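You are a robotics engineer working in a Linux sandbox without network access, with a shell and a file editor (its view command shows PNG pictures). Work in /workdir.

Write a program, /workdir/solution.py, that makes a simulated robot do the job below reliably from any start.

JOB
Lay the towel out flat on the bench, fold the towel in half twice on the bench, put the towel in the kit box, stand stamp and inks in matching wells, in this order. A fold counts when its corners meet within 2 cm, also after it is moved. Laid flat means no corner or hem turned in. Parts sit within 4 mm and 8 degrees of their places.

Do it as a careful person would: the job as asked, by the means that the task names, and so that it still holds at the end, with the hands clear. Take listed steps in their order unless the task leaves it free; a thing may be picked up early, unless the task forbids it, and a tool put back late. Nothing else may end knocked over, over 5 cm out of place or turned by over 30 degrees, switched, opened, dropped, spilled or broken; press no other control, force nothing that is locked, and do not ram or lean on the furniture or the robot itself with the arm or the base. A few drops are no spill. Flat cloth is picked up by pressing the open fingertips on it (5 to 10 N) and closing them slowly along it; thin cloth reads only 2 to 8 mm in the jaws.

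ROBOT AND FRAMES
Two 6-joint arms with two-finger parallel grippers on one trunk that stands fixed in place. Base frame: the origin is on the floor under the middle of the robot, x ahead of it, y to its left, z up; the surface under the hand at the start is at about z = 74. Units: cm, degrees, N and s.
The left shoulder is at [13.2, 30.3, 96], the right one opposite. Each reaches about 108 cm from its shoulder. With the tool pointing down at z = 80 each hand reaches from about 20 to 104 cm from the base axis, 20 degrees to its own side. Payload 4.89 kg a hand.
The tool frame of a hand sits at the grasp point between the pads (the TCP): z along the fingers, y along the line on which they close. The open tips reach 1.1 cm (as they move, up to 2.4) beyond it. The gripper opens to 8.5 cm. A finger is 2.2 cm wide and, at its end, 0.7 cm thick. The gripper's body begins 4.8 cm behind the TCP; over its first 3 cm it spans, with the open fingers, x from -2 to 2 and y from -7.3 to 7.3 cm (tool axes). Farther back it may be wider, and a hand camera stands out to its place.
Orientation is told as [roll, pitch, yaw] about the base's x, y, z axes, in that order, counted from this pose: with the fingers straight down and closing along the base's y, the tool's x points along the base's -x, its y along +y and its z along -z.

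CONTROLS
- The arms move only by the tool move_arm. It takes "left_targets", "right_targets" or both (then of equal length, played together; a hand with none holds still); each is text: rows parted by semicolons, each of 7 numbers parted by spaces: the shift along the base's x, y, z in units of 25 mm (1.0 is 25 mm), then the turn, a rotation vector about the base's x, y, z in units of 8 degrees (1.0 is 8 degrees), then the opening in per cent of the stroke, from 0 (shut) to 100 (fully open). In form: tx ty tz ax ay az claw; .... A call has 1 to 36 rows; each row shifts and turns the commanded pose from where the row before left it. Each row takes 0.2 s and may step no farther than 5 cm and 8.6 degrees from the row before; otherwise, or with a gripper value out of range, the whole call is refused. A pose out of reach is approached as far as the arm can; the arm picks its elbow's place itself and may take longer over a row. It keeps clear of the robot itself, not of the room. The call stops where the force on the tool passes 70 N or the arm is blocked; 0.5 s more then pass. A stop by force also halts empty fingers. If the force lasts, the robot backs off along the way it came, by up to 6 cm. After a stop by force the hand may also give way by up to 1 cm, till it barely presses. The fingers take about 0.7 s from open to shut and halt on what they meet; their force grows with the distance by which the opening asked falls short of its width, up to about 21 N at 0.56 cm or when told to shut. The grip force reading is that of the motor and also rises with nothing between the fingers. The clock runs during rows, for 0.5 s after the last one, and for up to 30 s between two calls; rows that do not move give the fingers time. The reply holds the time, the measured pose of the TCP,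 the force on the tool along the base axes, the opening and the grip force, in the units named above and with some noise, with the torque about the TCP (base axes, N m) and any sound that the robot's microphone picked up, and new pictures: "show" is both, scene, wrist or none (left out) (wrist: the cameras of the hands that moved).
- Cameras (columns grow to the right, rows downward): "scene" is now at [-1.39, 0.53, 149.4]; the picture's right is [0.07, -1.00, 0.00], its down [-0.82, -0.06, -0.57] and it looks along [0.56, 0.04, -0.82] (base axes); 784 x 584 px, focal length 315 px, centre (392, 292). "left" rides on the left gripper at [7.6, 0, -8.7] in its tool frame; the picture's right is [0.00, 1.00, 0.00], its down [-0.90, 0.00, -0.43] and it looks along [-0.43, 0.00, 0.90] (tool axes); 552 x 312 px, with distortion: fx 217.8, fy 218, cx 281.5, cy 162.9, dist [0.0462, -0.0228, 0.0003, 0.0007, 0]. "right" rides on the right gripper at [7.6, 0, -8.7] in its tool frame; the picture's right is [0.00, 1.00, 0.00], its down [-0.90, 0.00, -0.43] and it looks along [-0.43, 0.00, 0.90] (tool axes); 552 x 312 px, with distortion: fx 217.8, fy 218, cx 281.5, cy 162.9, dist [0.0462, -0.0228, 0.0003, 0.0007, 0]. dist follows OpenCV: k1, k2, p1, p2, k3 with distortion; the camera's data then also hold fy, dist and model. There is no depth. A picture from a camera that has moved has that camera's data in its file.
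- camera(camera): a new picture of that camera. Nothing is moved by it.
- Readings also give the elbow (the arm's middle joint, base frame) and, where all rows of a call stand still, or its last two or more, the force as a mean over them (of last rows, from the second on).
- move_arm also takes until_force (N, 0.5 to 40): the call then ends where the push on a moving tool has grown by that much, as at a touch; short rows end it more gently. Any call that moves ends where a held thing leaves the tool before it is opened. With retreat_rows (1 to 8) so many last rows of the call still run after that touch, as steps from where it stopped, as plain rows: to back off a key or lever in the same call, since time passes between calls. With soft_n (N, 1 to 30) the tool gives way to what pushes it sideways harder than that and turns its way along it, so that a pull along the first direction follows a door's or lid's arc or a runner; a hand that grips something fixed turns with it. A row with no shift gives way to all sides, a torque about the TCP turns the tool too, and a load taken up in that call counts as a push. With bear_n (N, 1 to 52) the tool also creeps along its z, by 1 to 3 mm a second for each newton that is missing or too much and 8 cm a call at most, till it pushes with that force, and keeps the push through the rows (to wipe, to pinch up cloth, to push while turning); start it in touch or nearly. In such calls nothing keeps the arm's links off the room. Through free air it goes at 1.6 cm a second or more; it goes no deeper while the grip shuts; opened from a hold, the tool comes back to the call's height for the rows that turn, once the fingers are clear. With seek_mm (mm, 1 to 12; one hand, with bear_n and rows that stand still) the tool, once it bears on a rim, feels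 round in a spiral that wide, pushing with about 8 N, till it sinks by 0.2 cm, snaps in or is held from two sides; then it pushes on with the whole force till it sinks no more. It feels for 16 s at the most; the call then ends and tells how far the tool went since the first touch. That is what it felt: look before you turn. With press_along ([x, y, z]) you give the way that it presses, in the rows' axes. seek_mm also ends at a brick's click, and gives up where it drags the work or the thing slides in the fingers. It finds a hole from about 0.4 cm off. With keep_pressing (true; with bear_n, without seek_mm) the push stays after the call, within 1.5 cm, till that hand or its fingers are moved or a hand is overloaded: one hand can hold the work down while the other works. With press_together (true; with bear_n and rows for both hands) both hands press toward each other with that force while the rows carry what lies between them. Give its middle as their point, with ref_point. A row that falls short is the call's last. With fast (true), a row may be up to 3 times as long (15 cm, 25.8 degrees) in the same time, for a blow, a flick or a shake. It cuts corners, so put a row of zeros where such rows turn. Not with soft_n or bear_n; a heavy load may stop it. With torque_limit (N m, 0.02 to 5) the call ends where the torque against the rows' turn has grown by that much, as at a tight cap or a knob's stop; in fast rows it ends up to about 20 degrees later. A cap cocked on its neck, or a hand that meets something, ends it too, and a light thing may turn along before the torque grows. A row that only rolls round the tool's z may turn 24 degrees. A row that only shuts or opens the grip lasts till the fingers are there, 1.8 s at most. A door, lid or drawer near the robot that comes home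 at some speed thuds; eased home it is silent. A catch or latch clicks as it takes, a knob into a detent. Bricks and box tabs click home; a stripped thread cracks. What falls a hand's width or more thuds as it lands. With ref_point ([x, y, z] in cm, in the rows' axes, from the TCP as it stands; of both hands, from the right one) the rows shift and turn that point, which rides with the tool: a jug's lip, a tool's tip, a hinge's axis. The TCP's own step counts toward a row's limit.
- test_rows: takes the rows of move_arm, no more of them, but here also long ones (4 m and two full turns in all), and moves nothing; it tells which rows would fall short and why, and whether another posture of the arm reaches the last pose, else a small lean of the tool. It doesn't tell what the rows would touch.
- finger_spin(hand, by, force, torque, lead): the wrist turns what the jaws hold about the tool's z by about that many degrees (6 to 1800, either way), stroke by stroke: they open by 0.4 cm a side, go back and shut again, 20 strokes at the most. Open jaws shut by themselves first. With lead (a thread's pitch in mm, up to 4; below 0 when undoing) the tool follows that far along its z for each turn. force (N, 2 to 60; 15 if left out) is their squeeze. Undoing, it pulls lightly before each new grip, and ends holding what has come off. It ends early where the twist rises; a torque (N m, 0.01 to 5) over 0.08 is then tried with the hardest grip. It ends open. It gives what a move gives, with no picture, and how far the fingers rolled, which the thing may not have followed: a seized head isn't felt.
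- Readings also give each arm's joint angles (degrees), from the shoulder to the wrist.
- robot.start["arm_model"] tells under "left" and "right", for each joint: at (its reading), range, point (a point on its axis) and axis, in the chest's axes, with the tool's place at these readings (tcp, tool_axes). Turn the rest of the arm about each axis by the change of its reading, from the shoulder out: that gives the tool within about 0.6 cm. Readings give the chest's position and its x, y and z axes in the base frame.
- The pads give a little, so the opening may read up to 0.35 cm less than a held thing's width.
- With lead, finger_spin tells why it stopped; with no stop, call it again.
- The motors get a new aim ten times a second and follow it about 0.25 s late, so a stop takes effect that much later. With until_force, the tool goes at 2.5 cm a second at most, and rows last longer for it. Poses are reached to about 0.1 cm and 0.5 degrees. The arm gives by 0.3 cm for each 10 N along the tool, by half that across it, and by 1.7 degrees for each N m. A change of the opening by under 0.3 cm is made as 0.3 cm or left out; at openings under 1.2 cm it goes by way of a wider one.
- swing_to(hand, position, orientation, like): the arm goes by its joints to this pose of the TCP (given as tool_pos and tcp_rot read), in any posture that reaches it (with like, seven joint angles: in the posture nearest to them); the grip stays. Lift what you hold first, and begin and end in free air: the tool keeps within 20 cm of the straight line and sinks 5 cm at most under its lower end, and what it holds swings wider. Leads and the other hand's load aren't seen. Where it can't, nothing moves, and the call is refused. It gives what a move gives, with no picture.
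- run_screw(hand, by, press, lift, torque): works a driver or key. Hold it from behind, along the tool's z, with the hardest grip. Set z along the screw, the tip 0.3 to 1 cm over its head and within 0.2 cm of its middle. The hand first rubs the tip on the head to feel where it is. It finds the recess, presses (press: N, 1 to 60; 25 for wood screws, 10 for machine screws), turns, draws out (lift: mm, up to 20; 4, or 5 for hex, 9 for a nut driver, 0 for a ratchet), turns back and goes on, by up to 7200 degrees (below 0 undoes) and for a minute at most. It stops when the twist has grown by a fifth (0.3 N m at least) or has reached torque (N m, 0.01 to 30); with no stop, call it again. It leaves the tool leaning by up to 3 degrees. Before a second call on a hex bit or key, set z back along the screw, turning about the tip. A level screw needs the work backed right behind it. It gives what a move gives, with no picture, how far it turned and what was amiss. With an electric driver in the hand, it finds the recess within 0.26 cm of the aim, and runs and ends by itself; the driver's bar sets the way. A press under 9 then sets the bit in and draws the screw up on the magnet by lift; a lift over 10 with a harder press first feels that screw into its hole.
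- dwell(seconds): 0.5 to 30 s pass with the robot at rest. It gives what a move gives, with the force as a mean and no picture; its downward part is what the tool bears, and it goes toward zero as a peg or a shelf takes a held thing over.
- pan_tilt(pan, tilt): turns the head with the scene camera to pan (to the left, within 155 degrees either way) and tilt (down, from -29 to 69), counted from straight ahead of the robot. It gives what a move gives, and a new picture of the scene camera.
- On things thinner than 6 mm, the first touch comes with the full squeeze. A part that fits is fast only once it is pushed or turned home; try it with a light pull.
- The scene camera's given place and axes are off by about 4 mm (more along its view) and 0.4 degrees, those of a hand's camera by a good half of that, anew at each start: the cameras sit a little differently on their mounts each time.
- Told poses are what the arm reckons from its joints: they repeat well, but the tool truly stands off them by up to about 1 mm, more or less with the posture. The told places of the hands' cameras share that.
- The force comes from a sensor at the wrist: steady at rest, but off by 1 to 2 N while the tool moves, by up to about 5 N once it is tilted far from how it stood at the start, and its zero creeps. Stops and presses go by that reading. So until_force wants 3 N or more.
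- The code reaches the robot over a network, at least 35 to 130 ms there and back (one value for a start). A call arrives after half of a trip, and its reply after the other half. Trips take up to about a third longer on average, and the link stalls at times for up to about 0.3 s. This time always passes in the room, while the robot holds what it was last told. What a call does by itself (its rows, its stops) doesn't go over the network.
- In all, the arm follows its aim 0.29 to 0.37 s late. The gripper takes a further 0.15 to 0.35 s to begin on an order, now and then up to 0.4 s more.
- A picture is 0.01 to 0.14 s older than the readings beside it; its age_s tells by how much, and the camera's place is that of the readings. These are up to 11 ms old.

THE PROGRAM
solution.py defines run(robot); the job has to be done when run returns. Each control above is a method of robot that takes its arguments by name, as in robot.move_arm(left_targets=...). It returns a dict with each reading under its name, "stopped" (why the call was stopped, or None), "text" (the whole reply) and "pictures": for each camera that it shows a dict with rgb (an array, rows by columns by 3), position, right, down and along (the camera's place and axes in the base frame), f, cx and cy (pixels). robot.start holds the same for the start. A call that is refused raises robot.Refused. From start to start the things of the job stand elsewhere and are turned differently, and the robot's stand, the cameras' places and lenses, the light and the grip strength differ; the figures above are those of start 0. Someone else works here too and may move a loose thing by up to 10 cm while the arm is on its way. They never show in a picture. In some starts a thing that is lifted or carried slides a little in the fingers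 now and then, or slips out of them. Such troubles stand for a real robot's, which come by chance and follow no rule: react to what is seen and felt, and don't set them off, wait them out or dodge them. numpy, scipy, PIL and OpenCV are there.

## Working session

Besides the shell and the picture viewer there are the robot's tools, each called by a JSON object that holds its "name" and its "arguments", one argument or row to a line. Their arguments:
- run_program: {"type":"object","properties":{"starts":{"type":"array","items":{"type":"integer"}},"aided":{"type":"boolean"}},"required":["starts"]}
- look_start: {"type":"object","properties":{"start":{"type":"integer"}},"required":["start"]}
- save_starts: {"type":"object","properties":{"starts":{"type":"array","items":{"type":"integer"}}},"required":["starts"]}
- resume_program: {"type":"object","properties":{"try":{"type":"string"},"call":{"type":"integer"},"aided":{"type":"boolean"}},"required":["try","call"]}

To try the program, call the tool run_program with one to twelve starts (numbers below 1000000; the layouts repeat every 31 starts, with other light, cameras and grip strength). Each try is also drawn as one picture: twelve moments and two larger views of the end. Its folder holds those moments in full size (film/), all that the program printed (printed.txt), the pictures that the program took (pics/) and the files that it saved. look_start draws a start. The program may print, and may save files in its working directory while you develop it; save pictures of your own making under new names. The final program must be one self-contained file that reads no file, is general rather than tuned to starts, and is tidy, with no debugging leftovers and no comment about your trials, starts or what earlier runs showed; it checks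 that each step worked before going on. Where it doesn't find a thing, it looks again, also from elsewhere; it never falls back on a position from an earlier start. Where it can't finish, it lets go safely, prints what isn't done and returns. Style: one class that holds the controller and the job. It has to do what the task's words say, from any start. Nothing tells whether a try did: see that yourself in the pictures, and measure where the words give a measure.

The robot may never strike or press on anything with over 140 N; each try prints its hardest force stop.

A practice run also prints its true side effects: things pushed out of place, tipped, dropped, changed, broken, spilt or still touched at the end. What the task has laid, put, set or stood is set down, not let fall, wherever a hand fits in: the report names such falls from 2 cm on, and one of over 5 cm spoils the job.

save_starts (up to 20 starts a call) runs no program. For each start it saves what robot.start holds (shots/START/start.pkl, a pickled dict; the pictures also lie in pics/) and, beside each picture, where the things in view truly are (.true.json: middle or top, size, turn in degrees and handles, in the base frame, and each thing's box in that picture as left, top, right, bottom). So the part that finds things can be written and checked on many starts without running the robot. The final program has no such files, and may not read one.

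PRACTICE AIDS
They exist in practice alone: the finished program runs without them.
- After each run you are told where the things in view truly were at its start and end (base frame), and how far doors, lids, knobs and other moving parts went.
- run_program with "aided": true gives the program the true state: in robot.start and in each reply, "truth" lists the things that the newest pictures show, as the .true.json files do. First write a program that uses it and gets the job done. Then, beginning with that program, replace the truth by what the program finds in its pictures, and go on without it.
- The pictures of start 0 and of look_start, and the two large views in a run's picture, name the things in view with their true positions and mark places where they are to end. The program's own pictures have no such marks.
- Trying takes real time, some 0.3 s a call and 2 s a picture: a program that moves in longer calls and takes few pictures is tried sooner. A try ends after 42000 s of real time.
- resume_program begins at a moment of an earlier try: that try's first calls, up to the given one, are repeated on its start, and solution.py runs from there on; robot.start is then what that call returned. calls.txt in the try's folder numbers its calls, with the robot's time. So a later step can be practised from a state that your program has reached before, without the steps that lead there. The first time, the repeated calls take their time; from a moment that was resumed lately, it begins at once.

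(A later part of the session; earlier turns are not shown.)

```bash
cd /workdir && cat > tmp/dm.py <<'EOF'
# per spread: pinch data and the damage of the held corners afterwards
import sys,glob,numpy as np,re
sys.path.insert(0,'tmp'); sys.path.insert(0,'dev')
from gl import states
R=[]
for pre in sys.argv[1:]:
  for d in sorted(glob.glob('runs/%s*'%pre)):
    S=states(d); cur={}; cnt=[0]*4; done=None
    for l in open(d+'/log.txt'):
        if l.startswith('>> FLAT'): break
        if l.startswith('>> pinch') and 'FAILED' not in l:
            n=int(l.split()[2])
            for m in re.finditer(r'([lr]) w (\S+) c(\d) \[(.*?)\] lean (\d+) sl (\d+) sw (\S+)',l):
                c=int(m[3]); v=list(map(float,m[4].split()))
                if np.hypot(*v[:2])<5: cnt[c]+=1
                cur[m[1]]=(c,float(m[2]),v[0],v[1],S[n][3]['towel']['own_corners'][c][2]-74.1,int(m[5]),int(m[7]),cnt[c])
            done=None
        if l.startswith('>> spread') and 'FAILED' not in l: done='side 1' in l
        if l.startswith('>> CORN find') and done is not None:
            n=int(l.split()[3]); o=np.array(eval(l.split()[4])); t=S[n][3]['towel']; K=np.array(t['own_corners']); m=K.mean(0)
            order=np.argsort((np.arctan2(*(K-m)[:,1::-1].T))%(2*np.pi))
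            for h,r in cur.items():
                i=list(order).index(r[0]); 
                if i in(1,2): R.append((*r,done,*o[i][:3],d[5:8]+'/'+d[14:]+':%d'%n))
            done=None
R.sort(key=lambda r:(r[0]%2,r[7],r[1]))
for r in R: print('c%d w%.2f bite %.1f %.1f z%.1f lean%d sw%d n%d %s -> %.1f %.1f z%.1f %s'%(*r[:8],'nf'[r[8]],*r[9:]))
EOF
python3 tmp/dm.py 072 049 046 | awk '{k=$1" "$8; if(($1=="c1"||$1=="c3")&&($8=="n1"||$8=="n2")||c[k]++<3) print}'
```

```text
c0 w0.15 bite 0.0 0.1 z1.5 lean2 sw0 n1 f -> -0.0 -0.1 z0.8 046/1:65
c0 w0.16 bite 0.0 0.3 z1.9 lean31 sw0 n1 f -> 0.6 -0.6 z0.1 072/16:105
c0 w0.16 bite 0.1 -1.0 z0.8 lean41 sw-15 n1 f -> -0.3 1.8 z1.4 049/4:135
c2 w0.16 bite -0.0 -0.4 z1.2 lean2 sw-15 n1 f -> 0.7 -1.9 z0.9 049/7:73
c0 w0.16 bite -0.0 -0.1 z1.7 lean2 sw0 n1 f -> 0.4 -0.6 z0.2 046/0:80
c2 w0.14 bite 0.1 0.2 z3.1 lean2 sw0 n2 f -> 0.2 0.3 z0.0 046/26:130
c2 w0.16 bite 0.0 -0.1 z2.6 lean2 sw0 n2 n -> -1.0 -1.2 z1.3 072/16:53
c2 w0.17 bite 0.1 0.4 z1.7 lean2 sw0 n2 f -> -1.6 -1.1 z0.1 072/3:81
c0 w0.17 bite 0.1 0.1 z1.9 lean41 sw15 n3 f -> 0.5 -0.7 z0.0 072/22:174
c0 w0.16 bite 0.0 -1.6 z0.8 lean39 sw-15 n4 f -> 0.4 1.4 z1.6 049/17:201
c0 w0.17 bite 0.1 -2.0 z2.8 lean29 sw-15 n4 f -> -0.2 0.6 z0.4 046/22:195
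c2 w0.19 bite 0.0 2.1 z1.0 lean2 sw-42 n4 f -> -0.2 1.8 z1.6 049/1:169
c2 w0.21 bite -0.0 0.2 z0.9 lean31 sw30 n4 f -> 3.3 -2.9 z1.9 049/17:177
c2 w0.25 bite 0.1 -2.2 z2.9 lean37 sw-30 n4 f -> -0.1 -0.5 z0.0 072/22:104
c1 w0.14 bite -0.0 -0.0 z1.1 lean2 sw0 n1 f -> 1.3 0.4 z0.9 072/26:74
c1 w0.14 bite -0.0 -0.2 z1.1 lean2 sw0 n1 f -> 1.2 0.4 z0.9 049/26:74
c1 w0.16 bite 0.0 0.7 z0.9 lean25 sw15 n1 f -> 1.0 0.7 z1.1 072/17:152
c3 w0.16 bite 0.1 -0.0 z1.8 lean2 sw0 n1 f -> 0.2 -0.6 z0.0 072/2:91
c1 w0.16 bite 0.2 -2.0 z2.6 lean37 sw-30 n1 f -> -0.1 1.1 z0.0 072/4:96
c1 w0.16 bite -0.0 -1.5 z1.0 lean13 sw-30 n1 f -> 1.5 0.7 z0.8 072/9:74
c1 w0.16 bite 0.0 -1.0 z1.0 lean19 sw-15 n1 f -> 0.9 0.9 z0.9 049/17:83
c3 w0.16 bite 0.0 -0.9 z0.9 lean27 sw0 n1 f -> 2.1 0.5 z0.2 049/17:177
c1 w0.16 bite 0.1 0.8 z2.9 lean2 sw0 n1 f -> -0.5 -1.3 z0.0 049/7:50
c3 w0.16 bite 0.0 -0.0 z1.0 lean2 sw0 n1 f -> 0.7 1.6 z0.8 049/7:73
c1 w0.16 bite 0.0 -1.3 z2.5 lean15 sw-15 n1 f -> 0.2 0.1 z0.0 049/9:115
c3 w0.23 bite -0.0 -1.1 z0.7 lean41 sw-42 n1 f -> 1.9 2.8 z1.4 046/17:172
c1 w0.25 bite 0.7 -2.2 z0.4 lean25 sw-15 n1 f -> 3.9 2.7 z1.4 072/22:73
c1 w0.28 bite -0.2 -1.8 z0.2 lean25 sw-30 n1 f -> 2.8 2.4 z1.2 049/22:83
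c3 w0.28 bite 0.4 3.3 z0.7 lean39 sw42 n1 f -> 2.2 2.8 z1.1 049/22:159
c3 w0.15 bite 0.0 -0.5 z2.3 lean23 sw30 n2 f -> 1.4 -0.1 z0.3 046/29:88
c1 w0.21 bite 0.0 0.8 z1.0 lean33 sw15 n2 f -> -1.0 1.1 z1.7 049/17:201
c3 w0.32 bite 0.2 -1.8 z1.7 lean2 sw-15 n2 f -> 2.8 1.8 z1.7 046/26:130
```

```bash
cd /workdir && python3 - <<'EOF'
import sys,glob,numpy as np,re
sys.path.insert(0,'tmp'); sys.path.insert(0,'dev')
from gl import states
d='runs/072_start26'; S=states(d)
for l in open(d+'/log.txt'):
    if l[0].isdigit() and 53<=int(l.split()[0])<=72:
        n=int(l.split()[0]); print(n,l.split()[3][-22:],re.sub(r' F\[.*?\]','',' '.join(l.split()[4:]))[:100],S[n][3]['towel']['own_corners'][:2])
    elif l.startswith('>> pinch 6'): print(l)
EOF
```

```text
53 inch/touch_down/travel l[86.4,18.7,76.9,-130.2,-1.3,1.0] w3.35 r[45.3,10.3,76.8,-77.7,2.3,0.6] w3.46 [[44.3, 10.4, 76.7], [87.2, 17.8, 74.1]]
54 inch/touch_down/settle l[86.4,18.6,74.0,-130.2,-1.5,1.4] w3.38 stopped in row 10 (left hand): the force on the tool changed [[44.3, 10.4, 76.7], [87.3, 17.8, 74.1]]
55 inch/touch_down/settle r[45.3,10.3,74.0,-77.7,2.5,0.7] w3.46 stopped in row 10 (right hand): the force on the tool changed  [[44.9, 9.9, 75.6], [87.3, 17.8, 74.1]]
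56 take/pinch/stroke l[85.2,19.6,74.1,-130.1,-1.4,1.6] w0.14 r[47.0,10.7,74.1,-77.9,2.0,0.7] w0.14 [[47.1, 10.5, 75.4], [85.2, 19.6, 74.1]]
57 take/pinch/lift l[85.1,19.7,75.2,-130.1,-1.6,1.7] w0.14 r[47.0,10.6,75.3,-77.9,1.9,0.6] w0.14 [[47.1, 10.4, 76.6], [85.1, 19.7, 75.2]]
58 lay_flat/spread/carry l[81.3,40.9,112.3,-105.2,0.0,-0.2] w0.14 r[71.4,4.6,112.4,74.9,0.9,1.0] w0.14 [[71.5, 4.8, 113.7], [81.3, 40.9, 112.4]]
59 lay_flat/spread/tauten l[83.0,47.1,112.3,-104.9,2.0,-0.0] w0.14 r[71.5,4.8,112.4,74.9,0.9,1.2] w0.14 stopped in row 18 (lef [[71.5, 4.9, 113.7], [83.0, 47.1, 112.4]]
60 spread/fling/carry l[82.1,45.4,110.6,-105.2,34.8,-0.8] w0.14 r[71.2,4.7,110.5,75.0,27.2,12.7] w0.14 [[70.6, 4.6, 111.7], [82.1, 45.4, 110.7]]
61 spread/fling/play l[88.9,43.6,90.6,-105.2,34.8,-0.8] w0.14 r[78.0,2.9,90.5,75.0,27.6,12.6] w0.14 [[77.5, 2.8, 91.7], [88.9, 43.6, 90.7]]
62 lay_flat/spread/carry l[68.6,49.2,75.4,-142.7,21.0,-27.7] w0.14 r[57.0,8.2,75.1,134.7,13.8,14.2] w0.14 [[56.6, 8.1, 76.3], [68.6, 49.2, 75.5]]
63 rners/release/set_jaws l[68.6,49.2,75.4,-142.7,21.0,-27.7] w1.55 r[57.0,8.3,75.0,134.7,13.8,14.2] w1.55 [[56.1, 7.8, 76.0], [68.6, 49.3, 76.0]]
64 elease_corners/release l[68.1,50.0,75.6,-141.8,21.3,-27.0] w1.55 r[55.0,6.4,76.4,134.7,13.9,14.2] w1.55 [[55.5, 7.3, 74.2], [68.0, 50.1, 75.0]]
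65 ase/shake_off/set_jaws l[68.1,49.9,75.6,-141.8,21.3,-27.0] w8.5 r[55.0,6.4,76.4,134.7,13.9,14.2] w8.53 [[55.5, 7.3, 74.2], [68.0, 50.1, 75.0]]
66 release/shake_off/lift l[68.1,49.9,80.6,-141.8,21.2,-27.0] w8.5 r[55.0,6.4,81.4,134.7,13.8,14.2] w8.53 [[55.5, 7.3, 74.2], [68.0, 50.1, 75.0]]
67 d_towel/look_at/travel l[76.9,33.2,114.4,-90.1,-0.2,0.1] w8.5 [[55.5, 7.3, 74.2], [68.0, 50.1, 75.0]]
68 lat/find_towel/look_at left [[55.5, 7.3, 74.2], [68.0, 50.1, 75.0]]
69 d_towel/look_at/travel l[64.8,11.7,114.4,-90.1,0.1,-0.1] w8.5 [[55.5, 7.3, 74.2], [68.0, 50.1, 75.0]]
70 lat/find_towel/look_at left [[55.5, 7.3, 74.2], [68.0, 50.1, 75.0]]
71 d_towel/look_at/travel l[64.8,11.7,114.4,-90.1,0.1,-0.1] w8.5 [[55.5, 7.3, 74.2], [68.0, 50.1, 75.0]]
72 lat/find_towel/look_at left [[55.5, 7.3, 74.2], [68.0, 50.1, 75.0]]
```

```bash
cd /workdir && ls runs/072_start4 runs/072_start0 runs/072_start7 | grep '^v' | tr '\n' ' ' | sed 's/.png//g'; cat dev/vs.py; grep -E '^>> SEEN' runs/072_start4/log.txt | cut -c1-130
```

```text
v011 v029 v047 v062 v097 v116 v135 v152 v166 v191 v220 v239 v011 v025 v047 v096 v129 v152 v175 v196 v221 v011 v025 v056 v079 v120 v140 v162 v177 v198 v220 v226 v240 v257 v280 # top views (v*.png) cropped: vs.py COLS HALF run start:call:call ...
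import sys; sys.path.insert(0,'dev')
from off import *
T=[]; h=int(sys.argv[2])*5
for spec in sys.argv[4:]:
    s,*ns=spec.split(':')
    for n in map(int,ns):
        im=cv2.imread('runs/%s_start%s/v%03d.png'%(sys.argv[3],s,n))[180-h:180+h,180-h:180+h]; im=cv2.resize(im,(200,200),interpolation=cv2.INTER_CUBIC)
        cv2.putText(im,f'{s}/{n}',(3,12),0,.45,(0,0,255)); T.append(im)
sheet(T,int(sys.argv[1]))
>> SEEN 11 area 18 true 0.17 [14.  32.  12.9 19.9] [0.2 3.6 3.7 1.6] 2.2 Z [0.  0.  0.  0.2] [15.1 16.9 19.9  1.2]
>> SEEN 25 area 40 true 0.39 [75.9 24.6 14.  45.2] [24.   8.9  0.   1. ] 7.3 Z [0.  0.  0.2 0.1] [28.1 22.4 31.7 17. ]
>> SEEN 47 area 55 true 0.54 [37.  64.5 24.8 18.6] [ 0.2 11.2  0.5  0.5] 7.2 Z [0.  1.4 0.  0.2] [40.3 27.7 46.3 21.5]
>> SEEN 96 area 89 true 0.88 [27.4 43.7 35.4 47.4] [0.9 0.8 0.7 1.7] 3.2 Z [1.1 0.  0.  0.2] [44.9 34.7 47.4 27.3]
>> SEEN 129 area 89 true 0.88 [29.2 41.9 35.4 49.4] [2.2 0.1 1.1 0.9] 2.2 Z [0.1 0.1 0.3 1.9] [47.5 34.4 42.2 25.3]
>> SEEN 152 area 89 true 0.87 [28.4 42.9 36.4 45.2] [1.1 0.1 0.6 1.7] 2.0 Z [0.8 0.  0.  0.9] [43.4 34.6 46.  27.9]
>> SEEN 175 area 88 true 0.87 [30.  39.8 35.  50.8] [3.5 0.3 1.  0.8] 4.9 Z [0.  0.2 1.3 0.2] [47.4 34.  42.8 24.6]
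>> SEEN 196 area 89 true 0.88 [30.4 40.5 35.2 48. ] [1.3 1.4 0.9 2. ] 2.3 Z [0.5 0.8 0.  0.8] [40.  33.2 46.  31.1]
>> SEEN 221 area 37 true 0.37 [65.7 29.7 17.3 27.7] [13.   7.4  0.1  0.6] 5.5 Z [2.9 1.5 0.  0.9] [38.4 14.  21.  28.5]
```

```bash
cd /workdir && rm -f tmp/a.png; python3 dev/vs.py 5 34 072 4:96:129:152:175:196 0:116:135:220:239 7:79:140:162 3:215 17:152 2>&1 | tail -1; ls runs/072_start3 runs/072_start17 | grep '^v' | tr '\n' ' ' | sed 's/.png//g'
```

```text
TypeError: 'NoneType' object is not subscriptable
v011 v026 v040 v063 v086 v120 v152 v158 v178 v202 v214 v238 v011 v025 v050 v081 v104 v114 v132 v148 v164 v185 v209 v219 v227 v241 v258 v280 v299 
```

```bash
cd /workdir && rm -f tmp/a.png; python3 dev/vs.py 5 34 072 4:96:129:152:175:196 0:97:116:220:239 7:79:140:162 3:185 17:120:238
```

```text
(no output)
```

View /workdir/tmp/a.png

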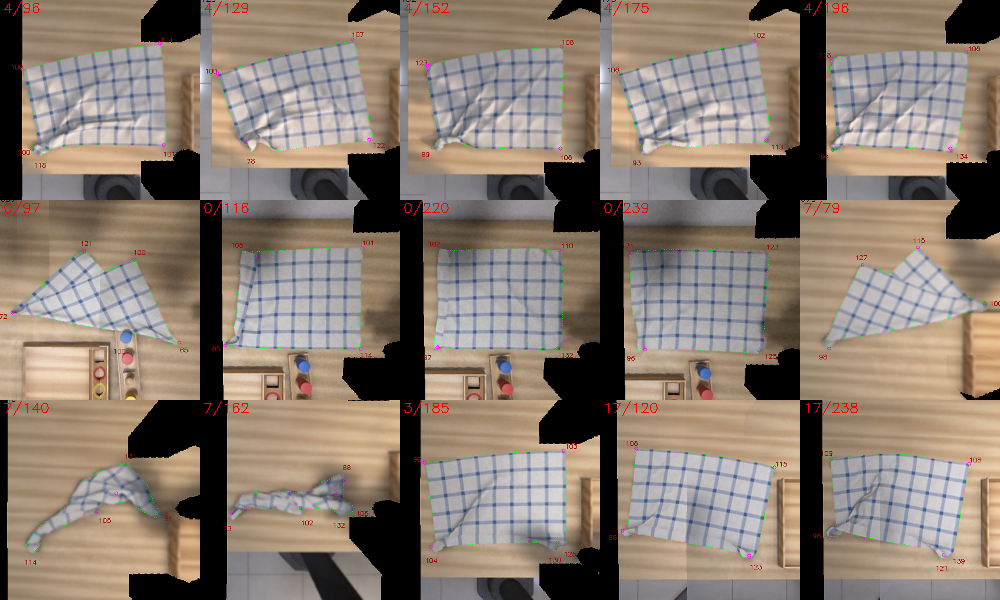

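```bash
cd /workdir && cat > tmp/lg.py <<'EOF'
# lg.py RUN_startN FROM TO [regex]: log lines with true corners
import sys,numpy as np,re
sys.path.insert(0,'tmp'); sys.path.insert(0,'dev')
from gl import states
d='runs/'+sys.argv[1]; S=states(d); pat=(sys.argv[4:] or ['.'])[0]
for l in open(d+'/log.txt'):
    if l[0].isdigit() and int(sys.argv[2])<=int(l.split()[0])<=int(sys.argv[3]) and re.search(pat,l.split()[3]):
        n=int(l.split()[0]); s=re.sub(r' F\[.*?\]','',' '.join(l.split()[4:])); s=re.sub(r'(?<=[\[,])-?\d+\.\d',lambda m:str(round(float(m[0]))),s)
        print(n,l.split()[3][-16:],s[:125],str(np.round(S[n][3]['towel']['own_corners']).astype(int).tolist()).replace(' ',''))
EOF
python3 tmp/lg.py 072_start4 130 176 'stroke|carry|tauten|play|rners/release$'; python3 tmp/lg.py 072_start3 165 185 'stroke|carry|tauten|play|rners/release$'; python3 tmp/lg.py 072_start0 98 116 'stroke|carry|tauten|play|rners/release$'; grep -h FAILED runs/072*/log.txt
```

```text
136 ake/pinch/stroke l[75,61,74,-30,-1,-2] w0.16 r[86,20,75,61,13,26] w0.2 [[76,61,75],[86,19,75],[55,11,74],[53,54,76]]
138 lat/spread/carry l[69,54,112,-90,0,0] w0.16 r[69,13,112,90,5,4] w0.2 [[69,53,113],[69,12,113],[71,11,80],[65,56,82]]
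139 at/spread/tauten l[69,56,112,-90,0,0] w0.16 r[69,13,112,90,5,4] w0.2 stopped in row 9 (left hand): the force on the tool changed by as much as [[69,56,113],[69,12,113],[72,13,80],[65,58,83]]
140 read/fling/carry l[69,55,110,-90,12,2] w0.16 r[69,13,110,90,36,23] w0.2 [[68,54,112],[68,12,111],[70,13,77],[65,58,81]]
141 pread/fling/play l[76,55,90,-90,12,2] w0.16 r[76,13,90,90,36,23] w0.2 [[76,54,92],[75,12,91],[98,13,74],[90,57,74]]
142 lat/spread/carry l[55,55,76,58,23,-24] w0.16 r[55,13,76,131,16,14] w0.2 [[55,55,77],[55,12,77],[89,13,74],[84,59,75]]
143 lat/spread/carry l[54,55,75,224,24,-25] w0.16 r[54,13,75,133,14,14] w0.2 [[54,55,76],[54,12,76],[88,13,74],[81,59,75]]
145 _corners/release l[52,58,81,-30,8,-7] w1.56 r[51,11,81,133,4,4] w1.6 [[54,57,75],[53,14,74],[88,13,74],[81,59,75]]
146 _corners/release l[52,58,82,-136,0,0] w1.56 r[51,11,82,133,0,0] w1.6 [[54,57,75],[53,14,74],[88,13,74],[81,59,75]]
159 ake/pinch/stroke l[80,56,74,-34,-1,-2] w0.24 r[87,16,74,50,13,18] w0.2 [[54,57,75],[54,13,74],[86,15,74],[80,56,75]]
161 lat/spread/carry l[69,52,112,-90,0,0] w0.24 r[69,13,112,90,5,4] w0.2 [[66,57,82],[69,11,80],[69,12,112],[69,52,114]]
162 at/spread/tauten l[69,55,112,-90,0,0] w0.24 r[69,13,112,90,5,4] w0.2 stopped in row 9 (left hand): the force on the tool changed by as much as [[68,59,82],[68,12,80],[69,12,112],[69,55,114]]
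163 read/fling/carry l[69,54,110,-90,12,2] w0.24 r[69,14,110,90,37,24] w0.2 [[66,59,80],[67,13,77],[69,13,110],[68,54,112]]
164 pread/fling/play l[76,54,90,-90,12,2] w0.24 r[76,14,90,90,37,24] w0.2 [[91,59,74],[97,13,74],[76,13,90],[76,54,92]]
165 lat/spread/carry l[55,54,76,57,23,-24] w0.24 r[55,14,76,135,15,16] w0.2 [[81,62,74],[88,15,74],[56,13,76],[55,55,77]]
166 lat/spread/carry l[54,54,75,222,24,-26] w0.24 r[54,14,75,138,13,15] w0.2 [[76,63,74],[87,16,74],[55,13,75],[54,55,76]]
168 _corners/release l[52,57,81,-32,7,-8] w1.64 r[52,11,81,138,4,4] w1.6 [[76,63,74],[87,17,74],[54,12,75],[53,55,74]]
169 _corners/release l[52,57,82,-138,0,0] w1.64 r[52,11,82,138,0,0] w1.6 [[76,63,74],[87,17,74],[54,12,75],[53,55,74]]
171 ake/pinch/stroke l[78,53,74,-38,-1,-2] w0.17 r[81,11,74,73,0,7] w0.2 [[49,5,75],[46,52,76],[78,53,75],[81,9,74]]
173 lat/spread/carry l[66,49,112,-90,0,0] w0.17 r[66,8,112,90,0,0] w0.2 [[65,4,82],[63,50,82],[66,48,113],[66,7,112]]
174 at/spread/tauten l[66,50,112,-90,0,0] w0.17 r[66,8,112,90,0,0] w0.2 stopped in row 5 (left hand): the force on the tool changed by as much as  [[64,5,82],[63,51,82],[66,50,113],[66,7,112]]
175 read/fling/carry l[66,49,110,-90,5,1] w0.17 r[66,9,110,90,27,16] w0.2 [[65,5,79],[62,52,80],[66,49,111],[66,8,110]]
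176 pread/fling/play l[73,49,90,-90,5,1] w0.17 r[73,9,90,90,27,17] w0.2 [[91,5,74],[84,50,74],[73,49,91],[73,8,90]]
177 lat/spread/carry l[52,49,76,58,23,-24] w0.17 r[52,9,76,111,32,13] w0.2 [[84,5,74],[82,52,74],[52,50,76],[53,8,76]]
178 lat/spread/carry l[51,49,75,223,24,-26] w0.17 r[51,9,75,112,32,13] w0.2 [[83,6,74],[79,53,74],[50,50,76],[52,8,75]]
180 _corners/release l[48,52,81,-31,7,-8] w1.57 r[48,8,81,112,10,4] w1.6 [[83,6,74],[79,53,74],[50,51,74],[52,8,76]]
181 _corners/release l[48,52,82,-137,0,0] w1.57 r[48,8,82,112,0,0] w1.6 [[83,6,74],[79,53,74],[50,51,74],[52,8,76]]
104 ake/pinch/stroke l[70,37,74,20,1,-2] w0.36 r[85,-1,74,66,-1,1] w0.23 [[69,36,77],[85,-2,76],[59,-18,74],[90,15,76]]
106 lat/spread/carry l[82,19,112,-90,0,0] w0.2 r[82,-20,112,90,0,0] w0.2 [[82,20,115],[82,-20,114],[80,-23,80],[89,16,82]]
107 at/spread/tauten l[82,23,112,-90,0,0] w0.2 r[82,-20,112,90,0,0] w0.2 stopped in row 12 (left hand): the force on the tool changed by as much a [[82,24,115],[82,-21,114],[83,-20,79],[88,20,82]]
108 read/fling/carry l[76,22,110,-90,28,-6] w0.2 r[76,-20,110,90,28,7] w0.2 [[75,23,112],[76,-20,111],[79,-20,77],[83,17,81]]
109 pread/fling/play l[83,22,91,-90,28,-6] w0.2 r[83,-20,91,90,29,7] w0.2 [[82,23,93],[83,-20,92],[104,-20,74],[101,16,74]]
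110 lat/spread/carry l[67,22,75,-150,14,-24] w0.2 r[67,-20,75,138,23,26] w0.23 [[68,23,77],[67,-21,76],[100,-21,74],[97,15,74]]
112 _corners/release l[65,25,82,-150,0,0] w1.6 r[65,-22,82,138,0,0] w1.64 [[66,25,76],[65,-21,74],[100,-21,74],[97,15,74]]
>> spread FAILED at 40 stopped in row 7 (right hand): the held thing left the tool; the commanded pose is now the
>> spread FAILED at 144 stopped in row 14 (left hand): the held thing left the tool; the commanded pose is now the
>> trail FAILED at 18 stopped in row 26 (left hand): the held thing left the tool; the commanded pose is now the
>> draw_out FAILED at 18 stopped in row 26 (left hand): the held thing left the tool; the commanded pose is now the
>> spread FAILED at 188 stopped in row 11 (left hand): the held thing left the tool; the commanded pose is now the
>> trail FAILED at 18 stopped in row 16 (left hand): the held thing left the tool; the commanded pose is now the
>> draw_out FAILED at 18 stopped in row 16 (left hand): the held thing left the tool; the commanded pose is now the
>> spread FAILED at 198 stopped in row 8 (right hand): the held thing left the tool; the commanded pose is now the
>> spread FAILED at 70 a corner could not be pinched
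>> spread FAILED at 211 stopped in row 17 (left hand): the held thing left the tool; the commanded pose is now the
>> trail FAILED at 19 stopped in row 30 (left hand): the held thing left the tool; the commanded pose is now the
>> draw_out FAILED at 19 stopped in row 30 (left hand): the held thing left the tool; the commanded pose is now the
```

```bash
cd /workdir && sed -n '/def room_between/,/def timed/p' src/10_arm.py && python3 dev/save.py 072_start12:129 072_start9:131 && cat > dev/r.py <<'EOF'
VARS=[]
@resumed
def run(j):
    j.limit=5000; T0=time.time()
    way,sh={'072_start12:129':(-75,10),'072_start9:131':(-61,6)}[j.key]; way=j.toward(way); A=np.array([[*way,0],[*j.leftward(way),0],[0,0,1]])
    P={h:j.shifted(j.pose(h),sh*way) for h in HANDS}; at=lambda L:{h:[j.raised(j.shifted(P[h],a*way),u) for a,u in L] for h in HANDS}
    def K():
        m=(j.pose('left')+j.pose('right'))[:2]/2; k=(np.array(j.truth['towel']['own_corners'])-[*m,74.1])@A.T
        return str(r1(k)).replace(' ','')
    j.picture('scene')
    for name,L,counts in VARS:
        j.move(at(L[:1]),step=2,ease=4); j.call('dwell',seconds=.5); a=K()
        j.play(at(L[1:]),counts or [1]*(len(L)-1),fast=True); b=K()
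        j.move(at([(max(L[-1][0]+5,16),-14)]),step=1.6,ease=3); print(name,a,'\n  ',b,K())
        j.move(at([(0,-3),(0,0)]),step=2.5,ease=3)
    print(time.strftime('%T',time.gmtime(T0)),time.strftime('%T',time.gmtime()))
EOF
dev/v.sh "VARS=[('A',[(0,0),(-5,0),(-10,0),(-5,-4),(2,-11),(9,-13)],0),('B',[(-10,0),(0,0),(11,-7),(17,-12)],0),('C',[(4,0),(-3,0),(-10,0),(-7,-3),(0,-10),(5,-13)],0),('shallow',[(-10,0),(14,-4.5)],[15]),('old',[(-10,0),(-8,-3),(1.5,-5.2)],[3,6]),('A',[(0,0),(-5,0),(-10,0),(-5,-4),(2,-11),(9,-13)],0)]"
```

```text
    def room_between(self, poses, opening=4.0):
        """The clear distance between the two arms at these poses."""
        return self.apart(*(self.body(hand, poses[hand], opening) for hand in HANDS))

    @staticmethod
    def apart(first, second):
        distance = np.linalg.norm(first[:, None, :3] - second[None, :, :3], axis=2)
        return float((distance - first[:, None, 3] - second[None, :, 3]).min())

    def cheapest(self, options, opening):
        """Of each hand's options (a pose and a cost), the best that keep the arms apart, or None."""
        bodies = {}
        for choice in sorted(product(*options.values()), key=lambda both: sum(o.cost for o in both)):
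            for hand, option in zip(options, choice):
                if id(option) not in bodies:
                    bodies[id(option)] = self.body(hand, option.pose, opening)
            if len(choice) == 1 or self.apart(*(bodies[id(option)] for option in choice)) > ARM_GAP:
                return dict(zip(options, choice))
        return None

    # ------------------------------------------------------------------ motion

    def call(self, control, **arguments):
        reply = getattr(self.robot, control)(**arguments)
        self.state.update(reply)
        return reply

    def send(self, rows, **options):
        targets = {hand + "_targets": "; ".join(" ".join(f"{value:.4f}" for value in row)
                                                for row in own) for hand, own in rows.items()}
        return self.call("move_arm", **targets, **options)

    def rows_along(self, hand, poses):
        turns = Rotation.concatenate([self.turn_of(pose) for pose in poses])
        tcp = poses[:, :3] - TIP * turns.apply([0.0, 0.0, -1.0])
        steps = (turns[1:] * turns[:-1].inv()).as_rotvec(degrees=True)
        claw = np.full(len(steps), np.clip(100 * self.opening[hand] / STROKE, 0, 100))
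        return np.column_stack([np.diff(tcp, axis=0) / 2.5, steps / 8, claw])

    def timed(self, paths, step, ease):
09:49:09
```

{"name": "resume_program", "arguments": {
  "try": "072_start12",
  "call": 129,
  "aided": true
}}

```text
start 12: the program ran to its end; ended at 357 s after 31 calls; force stops 0; side effects: towel is still touched; picture: runs/073_start12/film.png
truly, at the start (base frame, cm): towel middle [57.1, 67.9, 76.3], its own corners [[51.2, 80.2, 74.1], [62.8, 69.7, 74.1], [49.2, 58.2, 74.5], [58.3, 79.4, 75.4]], 19% lying open; bench top [62.3, 10.5, 74.0], turned -90.0 degrees; kit box top [38.8, 18.8, 74.5], turned -90.0 degrees; dot stamp middle [40.7, -8.0, 77.6], turned -177.0 degrees; red ink pot middle [47.3, -7.6, 76.9], turned -87.0 degrees; yellow ink pot middle [34.1, -8.3, 76.9], turned -87.0 degrees; green ink pot middle [27.5, -8.6, 76.9], turned -87.0 degrees; blue ink pot middle [53.9, -7.3, 76.9], turned -87.0 degrees; kit box middle [38.8, 15.5, 75.8], turned -90.0 degrees; ink tray middle [40.7, -8.0, 74.5], turned -87.0 degrees
truly, at the end (base frame, cm): towel middle [70.9, 16.5, 86.7], its own corners [[79.0, 17.3, 74.7], [77.6, 18.0, 74.6], [79.1, 18.8, 75.5], [79.4, 16.6, 76.2]], 4% lying open; bench top [62.3, 10.5, 74.0], turned -90.0 degrees; kit box top [38.8, 18.8, 74.5], turned -90.0 degrees; dot stamp middle [40.7, -8.0, 77.6], turned -177.0 degrees; red ink pot middle [47.3, -7.6, 76.9], turned -87.0 degrees; yellow ink pot middle [34.1, -8.3, 76.9], turned -87.0 degrees; green ink pot middle [27.5, -8.6, 76.9], turned -87.0 degrees; blue ink pot middle [53.9, -7.3, 76.9], turned -87.0 degrees; kit box middle [38.8, 15.5, 75.8], turned -90.0 degrees; ink tray middle [40.7, -8.0, 74.5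], turned -87.0 degrees
A [[0.8,7.6,1.0],[0.1,7.0,0.8],[0.3,8.3,1.4],[3.6,7.1,2.4]] 
   [[-14.6,8.6,0.0],[-15.1,8.1,0.4],[-14.1,9.7,0.0],[-13.2,9.1,0.0]] [[-17.3,8.7,0.0],[-17.9,8.2,0.4],[-17.0,9.8,0.0],[-15.9,9.2,0.0]]
B [[0.6,8.1,0.8],[0.0,7.1,0.5],[-0.1,8.6,1.4],[2.5,8.1,2.1]] 
   [[-12.1,9.5,0.0],[-12.7,8.7,0.6],[-11.8,10.1,0.1],[-10.1,10.1,0.0]] [[-17.0,9.4,0.0],[-17.6,8.6,0.6],[-16.7,10.1,0.1],[-15.0,10.1,0.0]]
C [[0.2,8.4,0.9],[-0.9,7.3,0.7],[-0.2,8.8,1.4],[2.1,8.4,2.1]] 
   [[-15.0,8.6,0.0],[-15.7,7.8,0.2],[-15.0,9.2,0.1],[-13.5,9.1,0.0]] [[-17.4,8.9,0.0],[-18.0,8.0,0.3],[-17.3,9.5,0.1],[-15.9,9.3,0.0]]
shallow [[0.6,8.1,0.7],[0.1,7.0,0.4],[-0.1,8.5,1.4],[2.0,8.3,2.1]] 
   [[-6.8,8.9,0.0],[-7.4,7.8,0.3],[-6.2,9.5,0.0],[-4.8,9.3,0.0]] [[-12.0,8.8,0.0],[-12.6,7.8,0.5],[-11.5,9.5,0.0],[-10.0,9.3,0.0]]
old [[0.3,8.1,0.7],[-0.6,7.0,0.6],[-0.1,8.5,1.4],[2.1,8.2,2.1]] 
   [[-7.9,8.8,0.0],[-8.5,7.6,0.2],[-8.4,9.3,0.0],[-5.6,9.2,0.0]] [[-17.4,9.1,0.0],[-18.0,7.9,0.4],[-17.8,9.5,0.1],[-15.2,9.7,0.0]]
A [[0.3,8.4,0.7],[-1.0,7.1,0.6],[-0.3,8.7,1.5],[2.1,8.4,2.1]] 
   [[-15.3,8.7,0.0],[-15.9,7.8,0.2],[-15.1,9.3,0.0],[-13.7,9.1,0.0]] [[-17.3,9.0,0.0],[-18.0,7.9,0.2],[-17.2,9.6,0.0],[-15.8,9.3,0.0]]
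10:04:44 10:12:22
```

{"name": "resume_program", "arguments": {
  "try": "072_start9",
  "call": 131,
  "aided": true
}}

```text
start 9: the program ran to its end; ended at 364 s after 31 calls; force stops 0; side effects: towel is still touched; picture: runs/074_start9/film.png
truly, at the start (base frame, cm): towel middle [85.5, 32.2, 76.3], its own corners [[83.5, 45.6, 74.1], [91.1, 31.8, 74.1], [71.7, 26.9, 74.1], [89.0, 45.1, 74.7]], 20% lying open; bench top [92.3, -29.5, 74.0], turned -90.0 degrees; kit box top [68.8, -21.2, 74.5], turned -90.0 degrees; dot stamp middle [72.2, -46.4, 77.6], turned -174.0 degrees; red ink pot middle [78.7, -45.6, 76.9], turned -84.0 degrees; yellow ink pot middle [65.6, -47.1, 76.9], turned -84.0 degrees; green ink pot middle [59.1, -47.8, 76.9], turned -84.0 degrees; blue ink pot middle [85.3, -44.9, 76.9], turned -84.0 degrees; kit box middle [68.8, -24.5, 75.8], turned -90.0 degrees; ink tray middle [72.2, -46.4, 74.5], turned -84.0 degrees
truly, at the end (base frame, cm): towel middle [67.1, 25.6, 87.0], its own corners [[73.5, 31.1, 75.9], [73.0, 30.6, 75.5], [72.6, 32.1, 76.4], [73.8, 30.5, 76.5]], 4% lying open; bench top [92.3, -29.5, 74.0], turned -90.0 degrees; kit box top [68.8, -21.2, 74.5], turned -90.0 degrees; dot stamp middle [72.2, -46.4, 77.6], turned -174.0 degrees; red ink pot middle [78.7, -45.6, 76.9], turned -84.0 degrees; yellow ink pot middle [65.6, -47.1, 76.9], turned -84.0 degrees; green ink pot middle [59.1, -47.8, 76.9], turned -84.0 degrees; blue ink pot middle [85.3, -44.9, 76.9], turned -84.0 degrees
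A [[-1.5,8.2,2.0],[-1.3,7.9,1.7],[-3.2,8.3,2.3],[-0.6,7.4,2.4]] 
   [[-15.0,8.8,0.2],[-15.5,8.6,0.1],[-15.1,9.4,1.4],[-14.0,9.0,0.1]] [[-17.1,8.4,0.2],[-17.7,8.3,0.1],[-17.2,8.9,1.4],[-16.2,8.6,0.1]]
B [[-1.4,8.4,1.9],[-1.2,7.9,1.6],[-3.1,8.3,2.3],[-0.8,8.3,2.4]] 
   [[-11.2,9.8,0.3],[-11.9,9.3,0.1],[-11.5,9.9,1.6],[-10.0,10.1,0.3]] [[-16.0,9.6,0.3],[-16.7,9.1,0.2],[-16.3,9.7,1.6],[-14.8,9.9,0.3]]
C [[-2.1,8.5,2.0],[-2.0,8.0,1.6],[-3.6,8.3,2.5],[-1.5,8.5,2.5]] 
   [[-14.6,9.1,0.3],[-15.2,8.9,0.3],[-14.6,9.3,1.7],[-13.5,9.4,0.3]] [[-17.2,8.4,0.3],[-17.8,8.2,0.3],[-17.2,8.8,1.7],[-16.0,8.7,0.3]]
shallow [[-1.7,8.6,2.0],[-1.6,8.1,1.6],[-3.3,8.4,2.5],[-1.0,8.5,2.5]] 
   [[-5.9,8.8,0.2],[-6.6,8.4,0.0],[-6.4,9.1,1.2],[-4.6,9.1,0.1]] [[-10.9,8.8,0.4],[-11.5,8.4,0.2],[-11.1,8.9,1.6],[-9.7,9.1,0.3]]
old [[-1.7,8.5,1.9],[-1.5,7.9,1.5],[-3.1,8.3,2.4],[-1.0,8.4,2.4]] 
   [[-7.6,8.9,0.2],[-8.3,8.4,0.0],[-8.7,9.0,0.9],[-5.4,9.2,0.5]] [[-17.1,8.7,0.3],[-17.7,8.2,0.2],[-17.6,8.6,1.7],[-15.4,9.1,0.2]]
A [[-1.9,8.6,2.0],[-1.7,8.1,1.6],[-3.4,8.4,2.5],[-1.1,8.7,2.5]] 
   [[-15.5,9.0,0.5],[-16.3,8.3,0.3],[-15.8,8.7,1.7],[-14.5,9.1,0.3]] [[-17.0,8.7,0.5],[-17.8,8.0,0.3],[-17.3,8.5,1.7],[-16.0,8.8,0.3]]
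10:23:28 10:29:19
```

```bash
cd /workdir && cat dev/ed.py && grep -n "RIM\|DRAG\|LANDING" src/*.py | grep -v 60_fold && sed -n '/def mark_obstacles/,$p' src/30_survey.py
```

```text
def sub(f,a,b):
    f='/workdir/src/'+f if '/' not in f else f
    s=open(f).read(); assert s.count(a)==1,(f,a,s.count(a)); open(f,'w').write(s.replace(a,b))
def method(f,name,new):
    import re
    f='/workdir/src/'+f; s=open(f).read()
    m=re.search(r'(    @staticmethod\n)?    def '+name+r'\(.*?\n(?=\n    (def |@|# ---)|\n*\Z)',s,re.S); assert m,name
    rest=s[m.end():]
    open(f,'w').write(s[:m.start()]+(new.strip('\n')+'\n'+rest if new else rest[1:]))
src/00_head.py:41:RIM = np.array([(a, b) for a in np.linspace(-0.5, 0.5, 11) for b in np.linspace(-0.5, 0.5, 9)
src/00_head.py:52:DRAG = 10.0                     # of the hems over the bench as the towel comes down
src/00_head.py:54:LANDING_STEP = 1.6
src/00_head.py:56:LANDING = ((1, DRAG, 1, 2, 0), (1, DRAG - 2, 1, -1, 0), (1, -1.5, 1, -3.2, 10),
src/00_head.py:58:BAY_LANDING = ((1, 9, 1, 2, 0), (1, 0, 1, -0.5, 0), (0.2, 0.5, 0.36, 0, 0), (0, 0, 0, 1.5, 0))
src/30_survey.py:205:            outline = centres[:, None] + RIM * [TOWEL_LONG, TOWEL_SHORT] @ [left, ahead]
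    def mark_obstacles(self):
        """Add to the map how far each cell is from the box, the tray and other things."""
        points = self.bench.grid.points[..., :2]
        taken = self.bench.clutter | (self.depth_in_box(points) > 0)
        pots = np.array(list(self.parts.values()))
        axes = np.linalg.svd(pots - pots.mean(axis=0))[2].T
        taken |= ((points @ axes > (pots @ axes).min(axis=0) - [2.8, 3.5])
                  & (points @ axes < (pots @ axes).max(axis=0) + [2.8, 3.5])).all(axis=2)
        self.bench.clear = self.bench.grid.cell * (ndimage.distance_transform_edt(~taken)
                                                   - ndimage.distance_transform_edt(taken))

    def clearance(self, points):
        return self.read(self.bench.grid, self.bench.clear, points)

    def on_bench(self, points):
        return self.read(self.bench.grid, self.bench.inside, points)

    def elbow_room(self, points):
        """How far a point on the bench is from other things, or from slipping off its edge."""
        return np.minimum(self.clearance(points), self.on_bench(points) + 1.2)

    def footing(self, points):
        """The least room round these points, if they are all on the bench or all in the bay."""
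        return max(self.elbow_room(points).min(), self.depth_in_bay(points).min())

    def choose_site(self):
        """The free part of the bench where both hands get at the spread towel best."""
        centres = self.bench.grid.points[::2, ::2, :2].reshape(-1, 2)
        centres = centres[np.minimum(self.clearance(centres), self.on_bench(centres)) > 16]
        if not len(centres):
            raise RuntimeError("there is no room to spread the towel")
        best = None
        for angle in range(-45, 46, 5):
            ahead, left = self.toward(angle), self.toward(angle + 90)
            outline = centres[:, None] + RIM * [TOWEL_LONG, TOWEL_SHORT] @ [left, ahead]
            margins = [self.clearance(outline).min(axis=1) - 1.5,
                       self.on_bench(outline).min(axis=1) - 3.5,
                       self.bench.depth - (outline @ self.bench.back).max(axis=1) - 7.0]
            for hand in HANDS:
                side = centres + SIDE[hand] * (TOWEL_LONG / 2 - 1) * left
                near, far = (side + way * (TOWEL_SHORT / 2 - 1) * ahead for way in (-1, 1))
                x, y = (near - self.arms[hand].base[:2]).T
                margins += [self.clearance(near) - 4.0, 31 + 29 * SIDE[hand] * np.arctan2(y, x)]
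                margins += [0.6 * (103.0 - np.linalg.norm(corner - self.arms[hand].base[:2], axis=1))
                            for corner in (near, far)]
            score = -np.exp(-0.6 * np.array(margins)).sum(axis=0) - 1e-4 * abs(angle)
            if best is None or score.max() > best.score:
                best = SimpleNamespace(score=score.max(), centre=centres[score.argmax()],
                                       ahead=ahead, left=left, angle=float(angle))
        return best

    def on_site(self, ahead, left):
        return self.site.centre + ahead * self.site.ahead + left * self.site.left
```

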